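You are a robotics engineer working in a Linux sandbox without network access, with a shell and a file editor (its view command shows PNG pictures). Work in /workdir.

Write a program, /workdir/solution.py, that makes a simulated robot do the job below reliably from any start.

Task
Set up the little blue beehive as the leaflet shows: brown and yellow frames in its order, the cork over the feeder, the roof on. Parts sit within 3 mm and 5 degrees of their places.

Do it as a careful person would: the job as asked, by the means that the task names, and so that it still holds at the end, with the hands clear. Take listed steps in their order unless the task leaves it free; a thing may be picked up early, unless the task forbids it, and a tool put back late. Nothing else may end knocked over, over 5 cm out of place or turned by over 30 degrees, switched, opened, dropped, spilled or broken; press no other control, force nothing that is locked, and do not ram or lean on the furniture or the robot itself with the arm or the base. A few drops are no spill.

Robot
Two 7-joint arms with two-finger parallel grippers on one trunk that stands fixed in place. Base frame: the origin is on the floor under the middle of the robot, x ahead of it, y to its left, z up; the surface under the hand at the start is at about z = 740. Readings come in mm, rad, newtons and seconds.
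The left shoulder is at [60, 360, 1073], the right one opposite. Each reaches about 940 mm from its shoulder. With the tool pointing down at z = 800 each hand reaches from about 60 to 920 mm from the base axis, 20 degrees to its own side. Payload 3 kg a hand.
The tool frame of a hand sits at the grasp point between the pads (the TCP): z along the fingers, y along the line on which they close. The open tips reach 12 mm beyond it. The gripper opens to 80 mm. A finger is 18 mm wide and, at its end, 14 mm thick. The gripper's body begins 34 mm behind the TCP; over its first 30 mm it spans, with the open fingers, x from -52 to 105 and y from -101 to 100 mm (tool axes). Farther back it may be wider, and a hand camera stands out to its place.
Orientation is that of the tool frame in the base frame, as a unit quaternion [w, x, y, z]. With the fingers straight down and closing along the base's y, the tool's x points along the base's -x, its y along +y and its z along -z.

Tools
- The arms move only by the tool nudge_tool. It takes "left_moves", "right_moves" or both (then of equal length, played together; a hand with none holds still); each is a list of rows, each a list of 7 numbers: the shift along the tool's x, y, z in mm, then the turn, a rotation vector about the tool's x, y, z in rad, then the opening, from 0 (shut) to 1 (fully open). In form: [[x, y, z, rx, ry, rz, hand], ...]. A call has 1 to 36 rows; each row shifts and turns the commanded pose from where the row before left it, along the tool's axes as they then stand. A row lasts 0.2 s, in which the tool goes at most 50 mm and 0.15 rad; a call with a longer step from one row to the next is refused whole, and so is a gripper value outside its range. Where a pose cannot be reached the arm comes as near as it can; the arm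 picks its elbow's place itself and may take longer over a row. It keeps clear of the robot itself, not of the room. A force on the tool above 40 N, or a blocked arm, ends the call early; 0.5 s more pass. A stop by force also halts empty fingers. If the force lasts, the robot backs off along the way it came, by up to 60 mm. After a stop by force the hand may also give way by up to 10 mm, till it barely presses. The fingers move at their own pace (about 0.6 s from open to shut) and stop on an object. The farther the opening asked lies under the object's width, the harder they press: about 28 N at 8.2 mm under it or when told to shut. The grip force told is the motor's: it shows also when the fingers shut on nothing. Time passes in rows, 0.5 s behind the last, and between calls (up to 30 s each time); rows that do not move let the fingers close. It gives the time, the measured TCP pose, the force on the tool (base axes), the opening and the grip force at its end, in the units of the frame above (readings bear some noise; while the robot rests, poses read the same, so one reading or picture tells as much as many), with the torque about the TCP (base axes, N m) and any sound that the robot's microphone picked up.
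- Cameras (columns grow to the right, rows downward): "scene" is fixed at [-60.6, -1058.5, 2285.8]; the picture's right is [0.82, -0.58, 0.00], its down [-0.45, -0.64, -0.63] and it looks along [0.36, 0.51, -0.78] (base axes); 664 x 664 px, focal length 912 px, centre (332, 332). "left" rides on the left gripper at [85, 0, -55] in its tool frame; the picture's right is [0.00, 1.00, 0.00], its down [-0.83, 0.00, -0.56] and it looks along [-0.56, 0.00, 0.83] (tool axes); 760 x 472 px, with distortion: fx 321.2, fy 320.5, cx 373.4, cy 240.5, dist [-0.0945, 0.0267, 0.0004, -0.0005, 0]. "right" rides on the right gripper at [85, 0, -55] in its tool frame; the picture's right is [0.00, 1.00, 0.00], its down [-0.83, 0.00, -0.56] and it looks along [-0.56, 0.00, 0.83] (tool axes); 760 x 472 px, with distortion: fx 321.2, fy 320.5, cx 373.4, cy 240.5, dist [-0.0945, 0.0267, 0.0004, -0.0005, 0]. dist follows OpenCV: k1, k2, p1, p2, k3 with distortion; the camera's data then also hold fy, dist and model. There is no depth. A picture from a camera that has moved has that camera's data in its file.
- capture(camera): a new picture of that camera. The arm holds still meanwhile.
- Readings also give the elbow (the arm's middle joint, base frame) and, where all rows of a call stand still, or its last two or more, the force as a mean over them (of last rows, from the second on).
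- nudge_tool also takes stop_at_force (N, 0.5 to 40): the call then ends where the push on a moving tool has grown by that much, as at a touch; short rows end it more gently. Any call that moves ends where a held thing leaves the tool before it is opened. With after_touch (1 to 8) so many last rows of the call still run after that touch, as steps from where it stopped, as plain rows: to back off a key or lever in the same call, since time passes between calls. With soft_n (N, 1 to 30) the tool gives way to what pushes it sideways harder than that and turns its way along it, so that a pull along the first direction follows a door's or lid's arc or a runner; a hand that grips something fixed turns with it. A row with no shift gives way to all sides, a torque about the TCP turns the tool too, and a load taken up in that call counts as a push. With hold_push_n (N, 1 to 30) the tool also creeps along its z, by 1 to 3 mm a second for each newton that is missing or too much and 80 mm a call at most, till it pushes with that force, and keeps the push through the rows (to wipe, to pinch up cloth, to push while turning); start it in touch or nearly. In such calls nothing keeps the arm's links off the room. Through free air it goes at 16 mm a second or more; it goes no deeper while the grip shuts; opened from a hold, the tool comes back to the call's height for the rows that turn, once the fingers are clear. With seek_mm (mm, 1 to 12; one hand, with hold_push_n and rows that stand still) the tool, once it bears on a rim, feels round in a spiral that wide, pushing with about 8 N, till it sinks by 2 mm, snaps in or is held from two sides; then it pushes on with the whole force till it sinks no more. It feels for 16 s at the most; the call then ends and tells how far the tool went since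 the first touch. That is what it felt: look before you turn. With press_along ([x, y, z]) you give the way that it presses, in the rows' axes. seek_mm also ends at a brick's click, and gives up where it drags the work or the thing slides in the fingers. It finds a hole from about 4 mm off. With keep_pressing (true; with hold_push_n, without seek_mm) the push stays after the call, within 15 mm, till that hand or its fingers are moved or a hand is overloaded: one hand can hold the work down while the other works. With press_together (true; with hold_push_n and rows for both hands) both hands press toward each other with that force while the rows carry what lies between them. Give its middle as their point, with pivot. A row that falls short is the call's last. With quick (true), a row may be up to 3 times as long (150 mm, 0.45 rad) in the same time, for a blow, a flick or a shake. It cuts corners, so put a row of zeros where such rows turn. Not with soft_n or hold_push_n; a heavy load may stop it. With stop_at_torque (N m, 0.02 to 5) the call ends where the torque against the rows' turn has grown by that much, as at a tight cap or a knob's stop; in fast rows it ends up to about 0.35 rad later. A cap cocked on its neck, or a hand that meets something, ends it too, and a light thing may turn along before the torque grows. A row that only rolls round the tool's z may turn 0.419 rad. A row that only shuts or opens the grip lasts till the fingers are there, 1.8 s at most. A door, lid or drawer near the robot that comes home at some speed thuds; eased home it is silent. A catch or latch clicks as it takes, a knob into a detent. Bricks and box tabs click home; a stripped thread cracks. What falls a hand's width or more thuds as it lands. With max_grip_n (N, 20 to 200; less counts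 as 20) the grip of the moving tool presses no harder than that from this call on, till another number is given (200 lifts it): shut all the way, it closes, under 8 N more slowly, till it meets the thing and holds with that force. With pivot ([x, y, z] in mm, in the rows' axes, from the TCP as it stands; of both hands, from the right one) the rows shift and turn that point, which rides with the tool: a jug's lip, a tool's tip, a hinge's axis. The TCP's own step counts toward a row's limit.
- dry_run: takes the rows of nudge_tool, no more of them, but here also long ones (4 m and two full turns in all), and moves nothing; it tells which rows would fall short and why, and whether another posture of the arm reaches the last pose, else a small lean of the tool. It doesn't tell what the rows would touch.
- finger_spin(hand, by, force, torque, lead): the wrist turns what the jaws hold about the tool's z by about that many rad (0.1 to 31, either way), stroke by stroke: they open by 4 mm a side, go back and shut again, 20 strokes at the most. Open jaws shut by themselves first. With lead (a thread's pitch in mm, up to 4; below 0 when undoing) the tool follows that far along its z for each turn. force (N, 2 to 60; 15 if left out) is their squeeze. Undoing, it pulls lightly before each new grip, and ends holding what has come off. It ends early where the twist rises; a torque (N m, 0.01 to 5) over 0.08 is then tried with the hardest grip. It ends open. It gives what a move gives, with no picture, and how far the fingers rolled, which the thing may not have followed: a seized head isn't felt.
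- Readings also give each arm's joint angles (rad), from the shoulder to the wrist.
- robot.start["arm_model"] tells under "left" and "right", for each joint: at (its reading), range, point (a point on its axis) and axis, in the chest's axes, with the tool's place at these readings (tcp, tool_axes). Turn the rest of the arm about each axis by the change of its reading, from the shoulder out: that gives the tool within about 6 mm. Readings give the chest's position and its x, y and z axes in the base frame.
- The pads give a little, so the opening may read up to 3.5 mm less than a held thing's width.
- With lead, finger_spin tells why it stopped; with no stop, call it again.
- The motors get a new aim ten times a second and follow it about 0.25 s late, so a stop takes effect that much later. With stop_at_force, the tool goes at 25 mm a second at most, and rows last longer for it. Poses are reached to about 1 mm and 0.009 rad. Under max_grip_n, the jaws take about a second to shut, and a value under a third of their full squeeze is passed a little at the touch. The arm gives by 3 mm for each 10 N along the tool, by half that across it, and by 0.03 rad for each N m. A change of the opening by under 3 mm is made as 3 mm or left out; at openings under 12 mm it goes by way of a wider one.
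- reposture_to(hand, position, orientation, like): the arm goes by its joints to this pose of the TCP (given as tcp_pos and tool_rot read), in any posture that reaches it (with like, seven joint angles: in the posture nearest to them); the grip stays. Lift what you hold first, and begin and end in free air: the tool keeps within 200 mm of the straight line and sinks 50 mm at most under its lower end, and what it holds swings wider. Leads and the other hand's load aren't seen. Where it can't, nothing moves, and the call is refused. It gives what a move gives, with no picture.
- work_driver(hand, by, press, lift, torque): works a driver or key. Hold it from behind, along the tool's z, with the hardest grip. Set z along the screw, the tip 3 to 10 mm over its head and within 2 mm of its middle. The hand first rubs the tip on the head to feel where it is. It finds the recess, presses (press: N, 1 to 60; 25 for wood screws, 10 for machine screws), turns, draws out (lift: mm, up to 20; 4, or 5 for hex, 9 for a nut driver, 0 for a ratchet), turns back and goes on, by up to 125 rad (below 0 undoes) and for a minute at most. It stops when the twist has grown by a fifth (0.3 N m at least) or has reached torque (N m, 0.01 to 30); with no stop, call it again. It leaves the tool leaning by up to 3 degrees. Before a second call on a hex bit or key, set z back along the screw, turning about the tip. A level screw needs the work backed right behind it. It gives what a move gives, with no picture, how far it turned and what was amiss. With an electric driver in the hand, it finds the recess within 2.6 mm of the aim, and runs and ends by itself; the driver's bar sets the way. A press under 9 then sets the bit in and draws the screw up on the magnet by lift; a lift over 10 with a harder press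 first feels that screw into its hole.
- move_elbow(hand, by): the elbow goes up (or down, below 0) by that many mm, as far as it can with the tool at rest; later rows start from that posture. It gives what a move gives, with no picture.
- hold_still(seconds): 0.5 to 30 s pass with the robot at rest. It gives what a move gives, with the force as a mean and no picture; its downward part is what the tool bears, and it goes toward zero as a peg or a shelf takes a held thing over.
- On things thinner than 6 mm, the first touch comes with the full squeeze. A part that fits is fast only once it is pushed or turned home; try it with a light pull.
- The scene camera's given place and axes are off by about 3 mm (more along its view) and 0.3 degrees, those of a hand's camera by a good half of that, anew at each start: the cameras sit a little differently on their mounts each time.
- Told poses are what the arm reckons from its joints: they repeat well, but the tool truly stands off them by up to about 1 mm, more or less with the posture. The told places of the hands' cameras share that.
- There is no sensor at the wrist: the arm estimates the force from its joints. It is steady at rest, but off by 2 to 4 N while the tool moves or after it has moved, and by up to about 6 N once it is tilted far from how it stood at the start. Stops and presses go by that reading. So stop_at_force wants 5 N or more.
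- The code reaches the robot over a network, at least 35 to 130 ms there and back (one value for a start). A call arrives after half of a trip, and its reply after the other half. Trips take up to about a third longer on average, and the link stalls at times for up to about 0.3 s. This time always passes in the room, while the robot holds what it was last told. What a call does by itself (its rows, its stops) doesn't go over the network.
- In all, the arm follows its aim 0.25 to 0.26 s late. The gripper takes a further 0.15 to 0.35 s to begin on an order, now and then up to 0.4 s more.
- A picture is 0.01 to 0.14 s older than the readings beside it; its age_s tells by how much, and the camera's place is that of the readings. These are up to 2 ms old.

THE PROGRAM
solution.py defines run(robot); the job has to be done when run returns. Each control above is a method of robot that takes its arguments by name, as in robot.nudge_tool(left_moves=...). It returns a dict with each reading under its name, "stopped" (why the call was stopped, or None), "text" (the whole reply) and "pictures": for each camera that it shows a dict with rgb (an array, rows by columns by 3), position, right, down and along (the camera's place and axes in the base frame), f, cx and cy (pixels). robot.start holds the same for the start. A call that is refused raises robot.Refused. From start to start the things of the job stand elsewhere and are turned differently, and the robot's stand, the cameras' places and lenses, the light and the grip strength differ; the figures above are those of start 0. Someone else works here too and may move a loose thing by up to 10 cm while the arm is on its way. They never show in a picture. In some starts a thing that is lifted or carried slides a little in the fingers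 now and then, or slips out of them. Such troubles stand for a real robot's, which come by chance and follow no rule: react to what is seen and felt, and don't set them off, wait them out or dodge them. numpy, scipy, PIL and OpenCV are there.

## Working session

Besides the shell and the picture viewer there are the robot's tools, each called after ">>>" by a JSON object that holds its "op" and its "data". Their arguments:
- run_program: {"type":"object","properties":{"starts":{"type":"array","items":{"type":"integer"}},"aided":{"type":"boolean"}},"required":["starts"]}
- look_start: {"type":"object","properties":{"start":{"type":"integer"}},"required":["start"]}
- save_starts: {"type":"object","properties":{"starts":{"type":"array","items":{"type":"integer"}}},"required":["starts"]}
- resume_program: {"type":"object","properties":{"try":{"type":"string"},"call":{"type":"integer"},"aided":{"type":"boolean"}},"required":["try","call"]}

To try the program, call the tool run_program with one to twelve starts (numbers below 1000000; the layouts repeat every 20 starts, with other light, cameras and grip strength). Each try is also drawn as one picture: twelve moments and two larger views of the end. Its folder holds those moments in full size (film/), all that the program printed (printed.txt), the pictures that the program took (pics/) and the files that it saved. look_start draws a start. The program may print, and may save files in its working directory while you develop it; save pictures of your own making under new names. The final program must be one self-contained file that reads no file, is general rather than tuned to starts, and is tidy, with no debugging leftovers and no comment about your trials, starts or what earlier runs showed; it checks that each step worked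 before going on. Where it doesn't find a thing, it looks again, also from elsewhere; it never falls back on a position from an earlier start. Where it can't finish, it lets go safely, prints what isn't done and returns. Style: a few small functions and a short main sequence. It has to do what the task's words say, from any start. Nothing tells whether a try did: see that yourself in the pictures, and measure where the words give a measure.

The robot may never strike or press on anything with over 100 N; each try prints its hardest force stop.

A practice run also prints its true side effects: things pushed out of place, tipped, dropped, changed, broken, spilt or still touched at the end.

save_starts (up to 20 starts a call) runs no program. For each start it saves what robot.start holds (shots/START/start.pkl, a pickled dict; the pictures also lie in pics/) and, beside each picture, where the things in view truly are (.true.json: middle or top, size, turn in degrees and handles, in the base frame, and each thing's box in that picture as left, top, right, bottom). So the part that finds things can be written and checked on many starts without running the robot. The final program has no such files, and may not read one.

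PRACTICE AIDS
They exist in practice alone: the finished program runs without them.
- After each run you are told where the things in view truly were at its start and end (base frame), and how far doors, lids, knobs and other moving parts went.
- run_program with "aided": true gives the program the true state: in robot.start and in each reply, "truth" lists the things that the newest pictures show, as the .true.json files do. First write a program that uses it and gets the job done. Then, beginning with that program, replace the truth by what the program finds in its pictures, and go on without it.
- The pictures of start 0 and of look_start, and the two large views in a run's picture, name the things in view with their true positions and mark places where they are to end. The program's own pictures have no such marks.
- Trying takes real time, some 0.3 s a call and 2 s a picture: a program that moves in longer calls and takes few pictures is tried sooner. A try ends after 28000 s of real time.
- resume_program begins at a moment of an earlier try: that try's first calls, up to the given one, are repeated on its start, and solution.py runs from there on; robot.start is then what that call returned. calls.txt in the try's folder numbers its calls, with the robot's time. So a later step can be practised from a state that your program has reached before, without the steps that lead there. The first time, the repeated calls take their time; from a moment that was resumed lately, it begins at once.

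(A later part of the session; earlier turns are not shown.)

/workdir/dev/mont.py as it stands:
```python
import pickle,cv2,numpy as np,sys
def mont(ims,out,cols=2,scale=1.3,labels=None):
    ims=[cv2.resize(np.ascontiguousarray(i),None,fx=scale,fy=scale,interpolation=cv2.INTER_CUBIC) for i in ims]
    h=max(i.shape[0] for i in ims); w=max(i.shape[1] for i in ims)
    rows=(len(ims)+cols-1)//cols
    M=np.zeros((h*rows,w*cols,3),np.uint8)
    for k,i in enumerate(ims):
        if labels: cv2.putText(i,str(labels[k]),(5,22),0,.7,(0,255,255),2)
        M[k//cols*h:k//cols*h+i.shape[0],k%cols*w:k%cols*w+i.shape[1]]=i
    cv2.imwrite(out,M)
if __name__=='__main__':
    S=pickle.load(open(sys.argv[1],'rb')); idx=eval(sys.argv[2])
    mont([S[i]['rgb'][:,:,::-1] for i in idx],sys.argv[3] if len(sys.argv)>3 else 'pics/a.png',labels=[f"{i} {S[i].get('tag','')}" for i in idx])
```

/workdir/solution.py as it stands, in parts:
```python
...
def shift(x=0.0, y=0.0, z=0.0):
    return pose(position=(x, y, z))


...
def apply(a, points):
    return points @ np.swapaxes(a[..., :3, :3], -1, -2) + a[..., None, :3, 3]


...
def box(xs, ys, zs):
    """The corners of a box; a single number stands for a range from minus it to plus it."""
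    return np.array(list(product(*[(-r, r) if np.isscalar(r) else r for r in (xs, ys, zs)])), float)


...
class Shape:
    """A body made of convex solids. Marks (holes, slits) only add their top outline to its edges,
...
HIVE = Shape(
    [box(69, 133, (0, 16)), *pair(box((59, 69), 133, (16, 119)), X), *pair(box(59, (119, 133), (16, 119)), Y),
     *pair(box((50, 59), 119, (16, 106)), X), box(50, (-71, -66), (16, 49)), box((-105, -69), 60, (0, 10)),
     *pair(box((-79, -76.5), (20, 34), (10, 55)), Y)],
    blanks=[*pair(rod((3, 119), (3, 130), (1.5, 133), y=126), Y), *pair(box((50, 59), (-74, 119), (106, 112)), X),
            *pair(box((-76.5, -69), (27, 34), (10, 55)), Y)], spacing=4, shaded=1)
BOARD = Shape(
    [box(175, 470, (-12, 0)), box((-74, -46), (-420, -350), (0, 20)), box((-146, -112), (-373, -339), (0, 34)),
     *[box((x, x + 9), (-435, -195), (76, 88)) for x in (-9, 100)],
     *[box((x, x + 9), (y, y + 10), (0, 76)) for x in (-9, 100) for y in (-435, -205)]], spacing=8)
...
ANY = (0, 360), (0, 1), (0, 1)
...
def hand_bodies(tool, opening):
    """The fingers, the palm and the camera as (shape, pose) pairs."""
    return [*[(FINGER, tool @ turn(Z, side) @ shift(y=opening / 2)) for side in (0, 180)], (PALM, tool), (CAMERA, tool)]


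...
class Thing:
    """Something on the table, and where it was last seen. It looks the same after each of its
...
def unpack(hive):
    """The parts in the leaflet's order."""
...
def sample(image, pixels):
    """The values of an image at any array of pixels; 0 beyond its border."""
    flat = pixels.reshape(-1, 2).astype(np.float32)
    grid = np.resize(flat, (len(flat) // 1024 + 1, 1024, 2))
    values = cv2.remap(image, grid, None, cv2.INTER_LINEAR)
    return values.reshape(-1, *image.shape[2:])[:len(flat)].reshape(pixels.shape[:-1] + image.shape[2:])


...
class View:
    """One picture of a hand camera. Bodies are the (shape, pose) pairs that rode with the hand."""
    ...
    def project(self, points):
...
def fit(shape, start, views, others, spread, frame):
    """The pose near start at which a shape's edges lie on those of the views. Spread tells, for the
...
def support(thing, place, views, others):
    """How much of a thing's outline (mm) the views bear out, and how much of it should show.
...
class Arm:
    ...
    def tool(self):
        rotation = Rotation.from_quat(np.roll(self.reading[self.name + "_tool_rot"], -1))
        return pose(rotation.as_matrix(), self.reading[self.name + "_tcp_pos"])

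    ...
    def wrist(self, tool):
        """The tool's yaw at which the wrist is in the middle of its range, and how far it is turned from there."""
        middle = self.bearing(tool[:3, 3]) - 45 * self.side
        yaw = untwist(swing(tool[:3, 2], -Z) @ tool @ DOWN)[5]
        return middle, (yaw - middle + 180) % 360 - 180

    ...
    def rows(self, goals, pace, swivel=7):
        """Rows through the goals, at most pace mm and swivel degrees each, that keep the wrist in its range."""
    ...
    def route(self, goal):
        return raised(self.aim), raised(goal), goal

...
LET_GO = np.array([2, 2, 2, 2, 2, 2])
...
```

View /tmp/t.jpg

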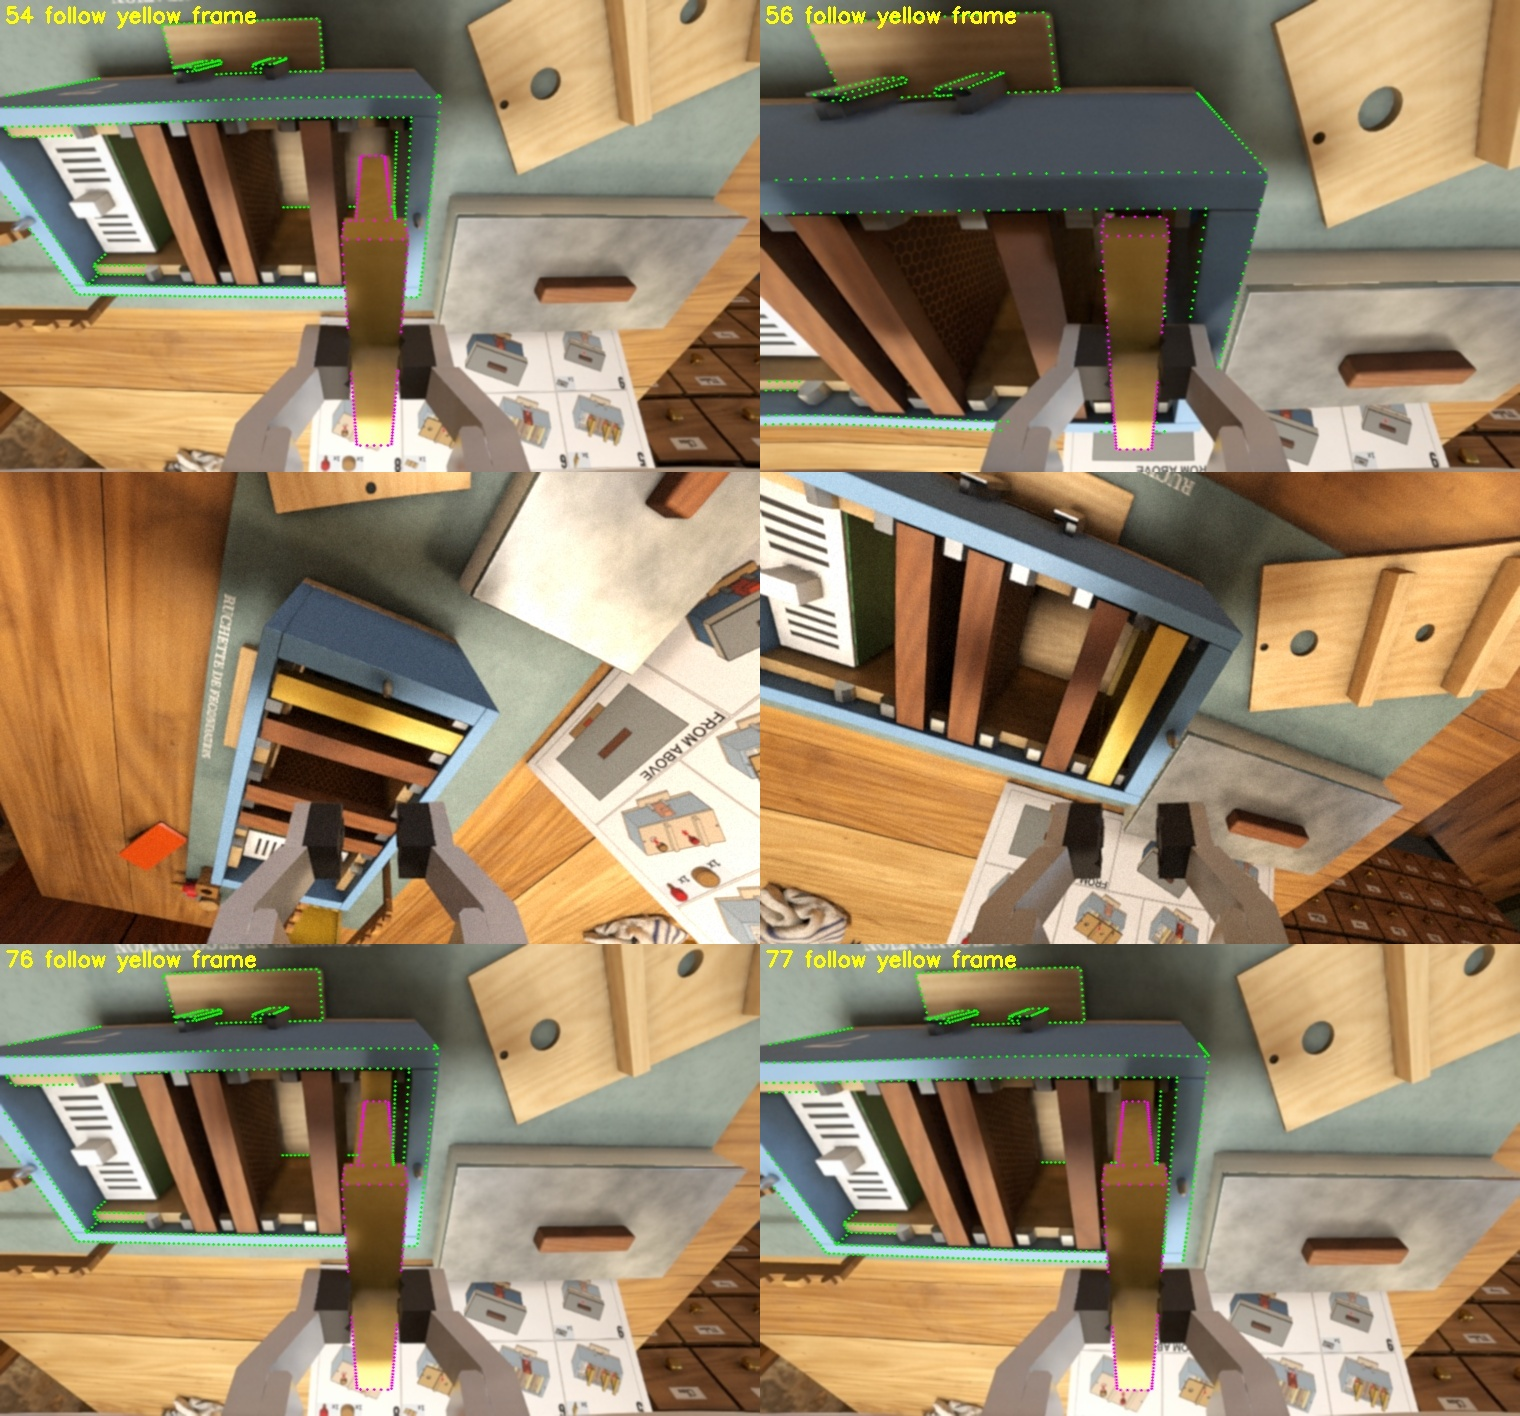

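```bash
cd /workdir/dev; cat lib.py | head -30; cat > st.py <<'E'
from lib import *
import pickle,glob
def load(run,n):
    d=pickle.load(open(f'../runs/{run}/v{n:03d}.pkl','rb'))
    hive,board=Thing('hive',HIVE,ANY),Thing('board',BOARD,ANY)
    global _P
    try: _P
    except NameError: _P=(hive,board,unpack(hive))
    hive,board,parts=_P
    for t,p in zip((hive,board,*parts),d['places']): t.place=p
    v=View(d['pic'],d['mount'],hand_bodies(d['tool'],d['width'])[:3]); v.d=d
    return v,hive,board,parts
def oth(t,hive,board,parts): return [(x.shape,x.place) for x in (hive,board,*parts) if x is not t and x.place is not None]
E
cat > t1.py <<'E'
from st import *
for ns in ((33,34),(41,42),(49,50),(58,59)):
    vs=[]
    for n in ns: v,hive,board,parts=load('009_start3',n); vs.append(v)
    for f in parts[2:8]:
        o=oth(f,hive,board,parts); s=hive.place@f.seat@shift(z=1.3); r=[]
        c=f.colour
        for col in (c,ANY):
            f.colour=col
            p=fit(f.shape,s,vs,o,LET_GO,s); b,n=support(f,p,vs,o); r.append(f'{b/(n+15):.2f}/{n:.0f}')
        f.colour=c
        bar=Thing('b',Shape([box(58,8,(82,91))]),ANY); p=fit(bar.shape,s,vs,o,LET_GO,s); b,n=support(bar,p,vs,o); r.append(f'bar {b/(n+15):.2f}/{n:.0f}')
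        pts=apply(s,np.array([(x,0,91.) for x in range(-40,41,10)]))
        print(ns,f.name,f.seat[1,3],r,[np.median(sample(v.hsv,v.project(pts)),0).round(2) for v in vs])
E
export OMP_NUM_THREADS=1; python3 t1.py
cd /workdir; cat src/*.py > solution.py; cat >> solution.py <<'E'

def run(robot):
    arm = Arm(robot, 'right')
    print(robot.start['right_joint angles'], arm.tool[:3,3], arm.wrist(arm.tool), robot.start['left_tcp_pos'])
    print(robot.dry_run(right_moves=arm.rows(arm.route(arm.home), 40))['text'])
    r = robot.nudge_tool(right_moves=arm.rows(arm.route(arm.home), 40)); print(r['text'])
E
```

```text
import sys,glob,pickle,json
sys.path.insert(0,'/workdir/dev')
for f in sorted(glob.glob('/workdir/src/*.py')): exec(compile(open(f).read(),f,'exec'),globals())
from mont import mont
np.set_printoptions(suppress=True,precision=2,linewidth=160)
def overlay(view,items,size=640,others=(),pad=1.25,gamma=.75,focus=None):
    px=[view.project(apply(p,view.edges_of(s,p,others)[0])) for s,p in items]
    allp=np.vstack(px) if focus is None else view.project(focus)
    if len(allp)<2: allp=np.array([[0,0],[760,472]])
    c=(allp.min(0)+allp.max(0))/2; k=size/(pad*np.ptp(allp,axis=0).max()+10)
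    M=np.float32([[k,0,size/2-c[0]*k],[0,k,size/2-c[1]*k]])
    im=(255*(np.clip(cv2.warpAffine(view.rgb[:,:,::-1].copy(),M,(size,size),flags=cv2.INTER_CUBIC),0,255)/255)**gamma).astype(np.uint8)
    for q in np.vstack(px): cv2.circle(im,tuple(np.int32(((q-c)*k+size/2)*16)),20,(255,0,255),-1,cv2.LINE_AA,4)
    return im
def refine_planes(shape,obs,reach=2.5,free_pose=False):
    "obs: list of (view, place, others); prints the offset that each axis-aligned face wants"
    keys={}; rows=[]
    E=shape.edges
    for view,place,others in obs:
        P,D=view.edges_of(shape,place,others)
        if not len(P): continue
        idx=[np.argmin(abs(E[:,0]-p).sum(1)+abs(E[:,1]-d).sum(1)) for p,d in zip(P,D)]
        W=apply(place,P); px,n=view.outline(W,D@place[:3,:3].T); off,c=view.nearest_edges(px,n,reach)
        for j,i in enumerate(idx):
            r={}
            for nn in E[i,2:]:
                a=np.argmax(abs(nn))
                if abs(nn[a])>.999: k=('xyz'[a],round(E[i,0,a],2)); v=np.eye(3)[a]
                elif abs(nn[2])<.01: k=('r',round(E[i,0,2]) if abs(E[i,1,2])<.5 else -1); v=nn
                else: continue
(33, 34) brown frame 69.0 ['0.43/833', '0.43/833', 'bar 0.55/393'] [array([19.77,  0.57,  0.39], dtype=float32), array([19.68,  0.69,  0.33], dtype=float32)]
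(33, 34) brown frame 7.0 ['0.08/705', '0.11/705', 'bar 0.13/363'] [array([27.49,  0.73,  0.52], dtype=float32), array([27.93,  0.7 ,  0.24], dtype=float32)]
(33, 34) brown frame -24.0 ['0.09/592', '0.09/592', 'bar 0.08/270'] [array([34.03,  0.43,  0.62], dtype=float32), array([31.88,  0.46,  0.59], dtype=float32)]
(33, 34) yellow frame 100.0 ['0.08/473', '0.20/473', 'bar 0.23/398'] [array([29.  ,  0.63,  0.22], dtype=float32), array([202.64,   0.19,   0.19], dtype=float32)]
(33, 34) yellow frame 38.0 ['0.07/793', '0.18/793', 'bar 0.20/401'] [array([27.41,  0.73,  0.48], dtype=float32), array([22.66,  0.88,  0.13], dtype=float32)]
(33, 34) yellow frame -55.0 ['0.06/618', '0.15/618', 'bar 0.26/286'] [array([66.9,  0. ,  1. ], dtype=float32), array([0., 0., 0.], dtype=float32)]
(41, 42) brown frame 69.0 ['0.45/738', '0.45/738', 'bar 0.53/336'] [array([22.16,  0.59,  0.6 ], dtype=float32), array([22.69,  0.6 ,  0.62], dtype=float32)]
(41, 42) brown frame 7.0 ['0.47/841', '0.47/841', 'bar 0.68/393'] [array([19.75,  0.6 ,  0.36], dtype=float32), array([20.32,  0.68,  0.34], dtype=float32)]
(41, 42) brown frame -24.0 ['0.15/803', '0.19/803', 'bar 0.24/397'] [array([30.3 ,  0.62,  0.34], dtype=float32), array([19.3 ,  0.87,  0.09], dtype=float32)]
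(41, 42) yellow frame 100.0 ['0.11/347', '0.28/347', 'bar 0.30/290'] [array([152.05,   0.19,   0.18], dtype=float32), array([202.84,   0.29,   0.21], dtype=float32)]
(41, 42) yellow frame 38.0 ['0.09/460', '0.22/460', 'bar 0.24/369'] [array([29.56,  0.63,  0.3 ], dtype=float32), array([23.75,  0.85,  0.13], dtype=float32)]
(41, 42) yellow frame -55.0 ['0.06/556', '0.14/556', 'bar 0.20/301'] [array([64.28,  0.53,  0.26], dtype=float32), array([25.31,  0.88,  0.1 ], dtype=float32)]
(49, 50) brown frame 69.0 ['0.39/698', '0.39/698', 'bar 0.55/296'] [array([21.17,  0.61,  0.44], dtype=float32), array([23.1 ,  0.59,  0.66], dtype=float32)]
(49, 50) brown frame 7.0 ['0.55/451', '0.55/451', 'bar 0.66/357'] [array([22.68,  0.58,  0.6 ], dtype=float32), array([22.46,  0.61,  0.63], dtype=float32)]
(49, 50) brown frame -24.0 ['0.45/846', '0.45/846', 'bar 0.65/393'] [array([20.25,  0.61,  0.37], dtype=float32), array([20.21,  0.66,  0.4 ], dtype=float32)]
(49, 50) yellow frame 100.0 ['0.06/388', '0.15/388', 'bar 0.22/304'] [array([203.72,   0.23,   0.18], dtype=float32), array([86.53,  0.33,  0.19], dtype=float32)]
(49, 50) yellow frame 38.0 ['0.08/453', '0.20/453', 'bar 0.25/344'] [array([29.  ,  0.71,  0.2 ], dtype=float32), array([23.78,  0.8 ,  0.16], dtype=float32)]
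(49, 50) yellow frame -55.0 ['0.09/641', '0.21/641', 'bar 0.29/407'] [array([39.99,  0.56,  0.23], dtype=float32), array([20.97,  0.86,  0.06], dtype=float32)]
(58, 59) brown frame 69.0 ['0.44/510', '0.44/510', 'bar 0.55/390'] [array([21.96,  0.63,  0.69], dtype=float32), array([21.38,  0.6 ,  0.59], dtype=float32)]
(58, 59) brown frame 7.0 ['0.37/739', '0.37/739', 'bar 0.58/330'] [array([23.11,  0.63,  0.71], dtype=float32), array([22.11,  0.62,  0.62], dtype=float32)]
(58, 59) brown frame -24.0 ['0.38/538', '0.38/538', 'bar 0.55/335'] [array([22.76,  0.55,  0.7 ], dtype=float32), array([22.59,  0.6 ,  0.73], dtype=float32)]
(58, 59) yellow frame 100.0 ['0.30/580', '0.45/580', 'bar 0.59/402'] [array([38.21,  0.76,  0.8 ], dtype=float32), array([38.25,  0.71,  0.84], dtype=float32)]
(58, 59) yellow frame 38.0 ['0.11/503', '0.27/503', 'bar 0.34/334'] [array([21.4 ,  0.87,  0.16], dtype=float32), array([30.51,  0.55,  0.33], dtype=float32)]
(58, 59) yellow frame -55.0 ['0.10/448', '0.22/448', 'bar 0.27/337'] [array([31.25,  0.26,  0.52], dtype=float32), array([54.89,  0.3 ,  0.4 ], dtype=float32)]
```

>>> {"op": "resume_program", "data": {"try": "009_start7", "call": 183}}

```text
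start 7: the program ran to its end; ended at 433 s after 2 calls; force stops 0; side effects: none; picture: runs/010_start7/film.png
truly, at the start (base frame, mm): yellow foundation frame middle [745.0, -225.0, 803.0], turned -90.0 degrees; brown comb frame middle [745.0, -105.0, 803.0], turned -90.0 degrees; yellow foundation frame middle [745.0, -265.0, 803.0], turned -90.0 degrees; brown comb frame middle [745.0, -145.0, 803.0], turned -90.0 degrees; brown comb frame middle [745.0, -185.0, 803.0], turned -90.0 degrees; yellow foundation frame middle [745.0, -305.0, 803.0], turned -90.0 degrees; hive feeder middle [629.0, -116.0, 789.0], turned 150.0 degrees; feeder lid middle [467.0, -153.0, 753.0], turned -83.0 degrees; entrance gate middle [624.0, -275.0, 797.0], turned -90.0 degrees; crown board middle [517.0, 415.0, 767.0], turned -95.0 degrees; queen cell plug middle [496.0, -319.0, 763.0], turned -133.0 degrees; cork bung middle [559.0, -297.0, 764.0], turned -25.0 degrees; hive roof middle [782.0, 430.0, 784.0], turned -90.0 degrees; hive body middle [637.0, 110.0, 818.0], turned -90.0 degrees; hive parts board middle [695.0, 110.0, 793.0], turned -90.0 degrees
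truly, at the end (base frame, mm): yellow foundation frame middle [745.0, -225.0, 803.0], turned -90.0 degrees; brown comb frame middle [745.0, -105.0, 803.0], turned -90.0 degrees; yellow foundation frame middle [745.0, -265.0, 803.0], turned -90.0 degrees; brown comb frame middle [745.0, -145.0, 803.0], turned -90.0 degrees; brown comb frame middle [745.0, -185.0, 803.0], turned -90.0 degrees; yellow foundation frame middle [745.0, -305.0, 803.0], turned -90.0 degrees; hive feeder middle [629.0, -119.0, 789.0], turned 148.0 degrees; feeder lid middle [467.0, -153.0, 753.0], turned -83.0 degrees; entrance gate middle [624.0, -275.0, 797.0], turned -90.0 degrees; crown board middle [517.0, 415.0, 767.0], turned -95.0 degrees; queen cell plug middle [496.0, -319.0, 763.0], turned -133.0 degrees; cork bung middle [559.0, -297.0, 764.0], turned -25.0 degrees; hive roof middle [782.0, 430.0, 784.0], turned -90.0 degrees
[-0.73, 0.695, 1.227, 1.976, -0.77, 1.044, -0.314] [ 616.8 -147.1  950.2] (np.float64(65.94298297629605), np.float64(1.2146444737053912)) [379.0, 448.6, 1099.9]
every row is in reach
time: 433.3
left_tcp_pos: [379.0, 448.7, 1099.9]
left_tool_rot: [0.0, 0.0, 1.0, 0.002]
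left_ft_force: [0.8, 0.8, -0.2]
left_torque: [-0.02, 0.19, -0.17]
left_grip_width: 80.0
left_grip_force: 0.1
left_joint angles: [-0.489, -0.73, 0.19, 2.648, 0.131, 1.216, -0.393]
left_elbow: [-64.8, 276.0, 1362.1]
right_tcp_pos: [380.1, -449.4, 1101.1]
right_tool_rot: [-0.002, 0.001, 1.0, -0.001]
right_ft_force: [-1.0, 1.5, 0.2]
right_torque: [0.06, 0.13, -0.09]
right_grip_width: 80.0
right_grip_force: 0.0
right_joint angles: [-2.405, 1.054, 2.363, 2.588, -0.661, 1.48, 0.358]
right_elbow: [-83.0, -568.1, 1279.9]
right joints allow a turn about the tool's z of: [1.92, -4.363]
chest position: [-0.1, -0.2, 1072.9]
chest axes: [[1.0, -0.0001, 0.0001], [0.0001, 1.0, 0.0], [-0.0001, 0.0, 1.0]]
```

```bash
cd /workdir/dev; cat sub.py; cat det.py; cat plan.py; python3 - <<'E'
import pickle
d=pickle.load(open('/workdir/shots/0/start.pkl','rb'))
print(d['arm_model']['right']['range'])
E
```

```text
def sub(f,*pairs):
    f='/workdir/src/'+f if '/' not in f else f
    s=open(f).read()
    for a,b in pairs:
        assert a in s,(f,a)
        s=s.replace(a,b)
    open(f,'w').write(s)
from lib import *
import time
NAME={'feeder':'hive feeder','cork':'cork bung','roof':'hive roof','hive':'hive body'}
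def load(f,verbose=True):
    S=pickle.load(open(f+'/shots.pkl','rb')); T={t['name']:t for s in S for t in s['truth'] if 'centre' in t}
    V=[View(s,HERE,hand_bodies(s['tcp'],s['width'])) for s in S]; others=[]; ims=[]
    hive=Thing('hive',HIVE,ANY); parts=unpack(hive); board=Thing('board',BOARD,ANY)
    t0=time.time(); vs=[V[1],V[16]]
    _,q,p=recognise(hive,scatter(hive,HERE,vs,[],(500,-250,752),(900,250,752)),vs,[],np.array([5,5,1,.2,.2,2]))
    for idx in (range(0,15),range(15,24)):
        m,h=calibrate(p,[V[idx[0]+k] for k in (2,3,4)])
        for i in idx: V[i].camera=V[i].told@m
        hive.place=h
    print(f[-7:],'hive',f'{time.time()-t0:.1f}s',round(q,2),(hive.middle-T['hive body']['centre']).round(1))
    board.place=hive.place@shift(40); known=[hive,board]
    for t,s in zip(parts[2:8],RACK_SLOTS): t.place=board.place@s; known.append(t)
    for t in [parts[k] for k in (0,1,8,9,12,11,10)]:
        t0=time.time(); others=[(k.shape,k.place) for k in known]
        vs=[V[i] for i in ((15,16) if t.name in('crown board','roof') else (0,1))]
        ev,q,t.place=search(t,vs,others,(350,-700,740),(950,650,754)); known.append(t)
        n=NAME.get(t.name,t.name); e=t.middle-T[n]['centre']; t1=time.time(); tl=round(angle(t.place[:3,2],Z))
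        vs=[v for v,s in zip(V,S) if s['tag']==n]
        ms=[recognise(t,jitter(t.place,t.play),vs,others,t.play,resting=True),search(t,vs,others,np.r_[t.middle[:2]-20,740],np.r_[t.middle[:2]+20,754])]
        ev2,q2,t.place=max(ms,key=lambda m:m.evidence)
        bad=abs(e).max()>4 or abs(tl-T[n]['tilt'])>15 or abs(t.middle-T[n]['centre']).max()>2.5 or abs(angle(t.place[:3,2],Z)-T[n]['tilt'])>5
        if bad: print('\n  BAD',n,f'{t1-t0:.1f}s',e.round(0),tl,round(q,2),f'| {time.time()-t1:.1f}s',(t.middle-T[n]['centre']).round(1),'tilt',round(angle(t.place[:3,2],Z)),T[n]['tilt'],round(q2,2))
        else: print(f"  {n.split()[-1]} {q:.2f}/{q2:.2f} {time.time()-t0:.0f}s",end='')
        ims+=[overlay(v,[(t.shape,t.place)],240) for v in vs]
    print()
    pickle.dump([k.place for k in [hive,board]+parts],open(f+'/places.pkl','wb'))
    return ims
if __name__=='__main__':
    ims=[i for f in sys.argv[2:] for i in load(f)]
    mont(ims,sys.argv[1],14,.6)
from lib import *
import time
from types import SimpleNamespace as NS
def show(h): 
    return f"{h.arm.name[0]} c{h.cost:.1f} at{(h.grip.pose[:3,3]).round()} w{h.grip.width} tilt{angle(h.tool[:3,2],-Z):.0f} wr{h.arm.wrist(h.tool)[1]:.0f} st{h.arm.stretch(h.tool):.0f} rise{h.rise}"
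if __name__=='__main__':
  robot=NS(start=pickle.load(open('/workdir/shots/0/start.pkl','rb'))); arms=[Arm(robot,n) for n in ('left','right')]
  for f in sys.argv[1:]:
    hive=Thing('hive',HIVE,ANY); parts=unpack(hive); all_=[hive,Thing('board',BOARD,ANY)]+parts
    for t,p in zip(all_,pickle.load(open(f+'/places.pkl','rb'))): t.place=p
    print(f, hive.place[:2,3].round())
    for t in parts:
        t0=time.time(); p=next(plans(arms,t,[(k.shape,k.place) for k in all_ if k is not t]),None)
        print(' ',t.name[:8],f'{time.time()-t0:.0f}s',*([show(p.pick),'>',show(p.put) if p.relay else show(p.put).split(' ',1)[1].split(' at')[0]+' tilt'+show(p.put).split('tilt')[1],'RELAY' if p.relay else ''] if p else ['NONE']))
        t.place=t.base.place@t.seat
[[-2.86234, 2.86234], [-1.72788, 1.72788], [-2.86234, 2.86234], [0.10472, 3.03687], [-2.86234, 2.86234], [-0.57596, 3.12414], [-3.64774, 2.07694]]
```

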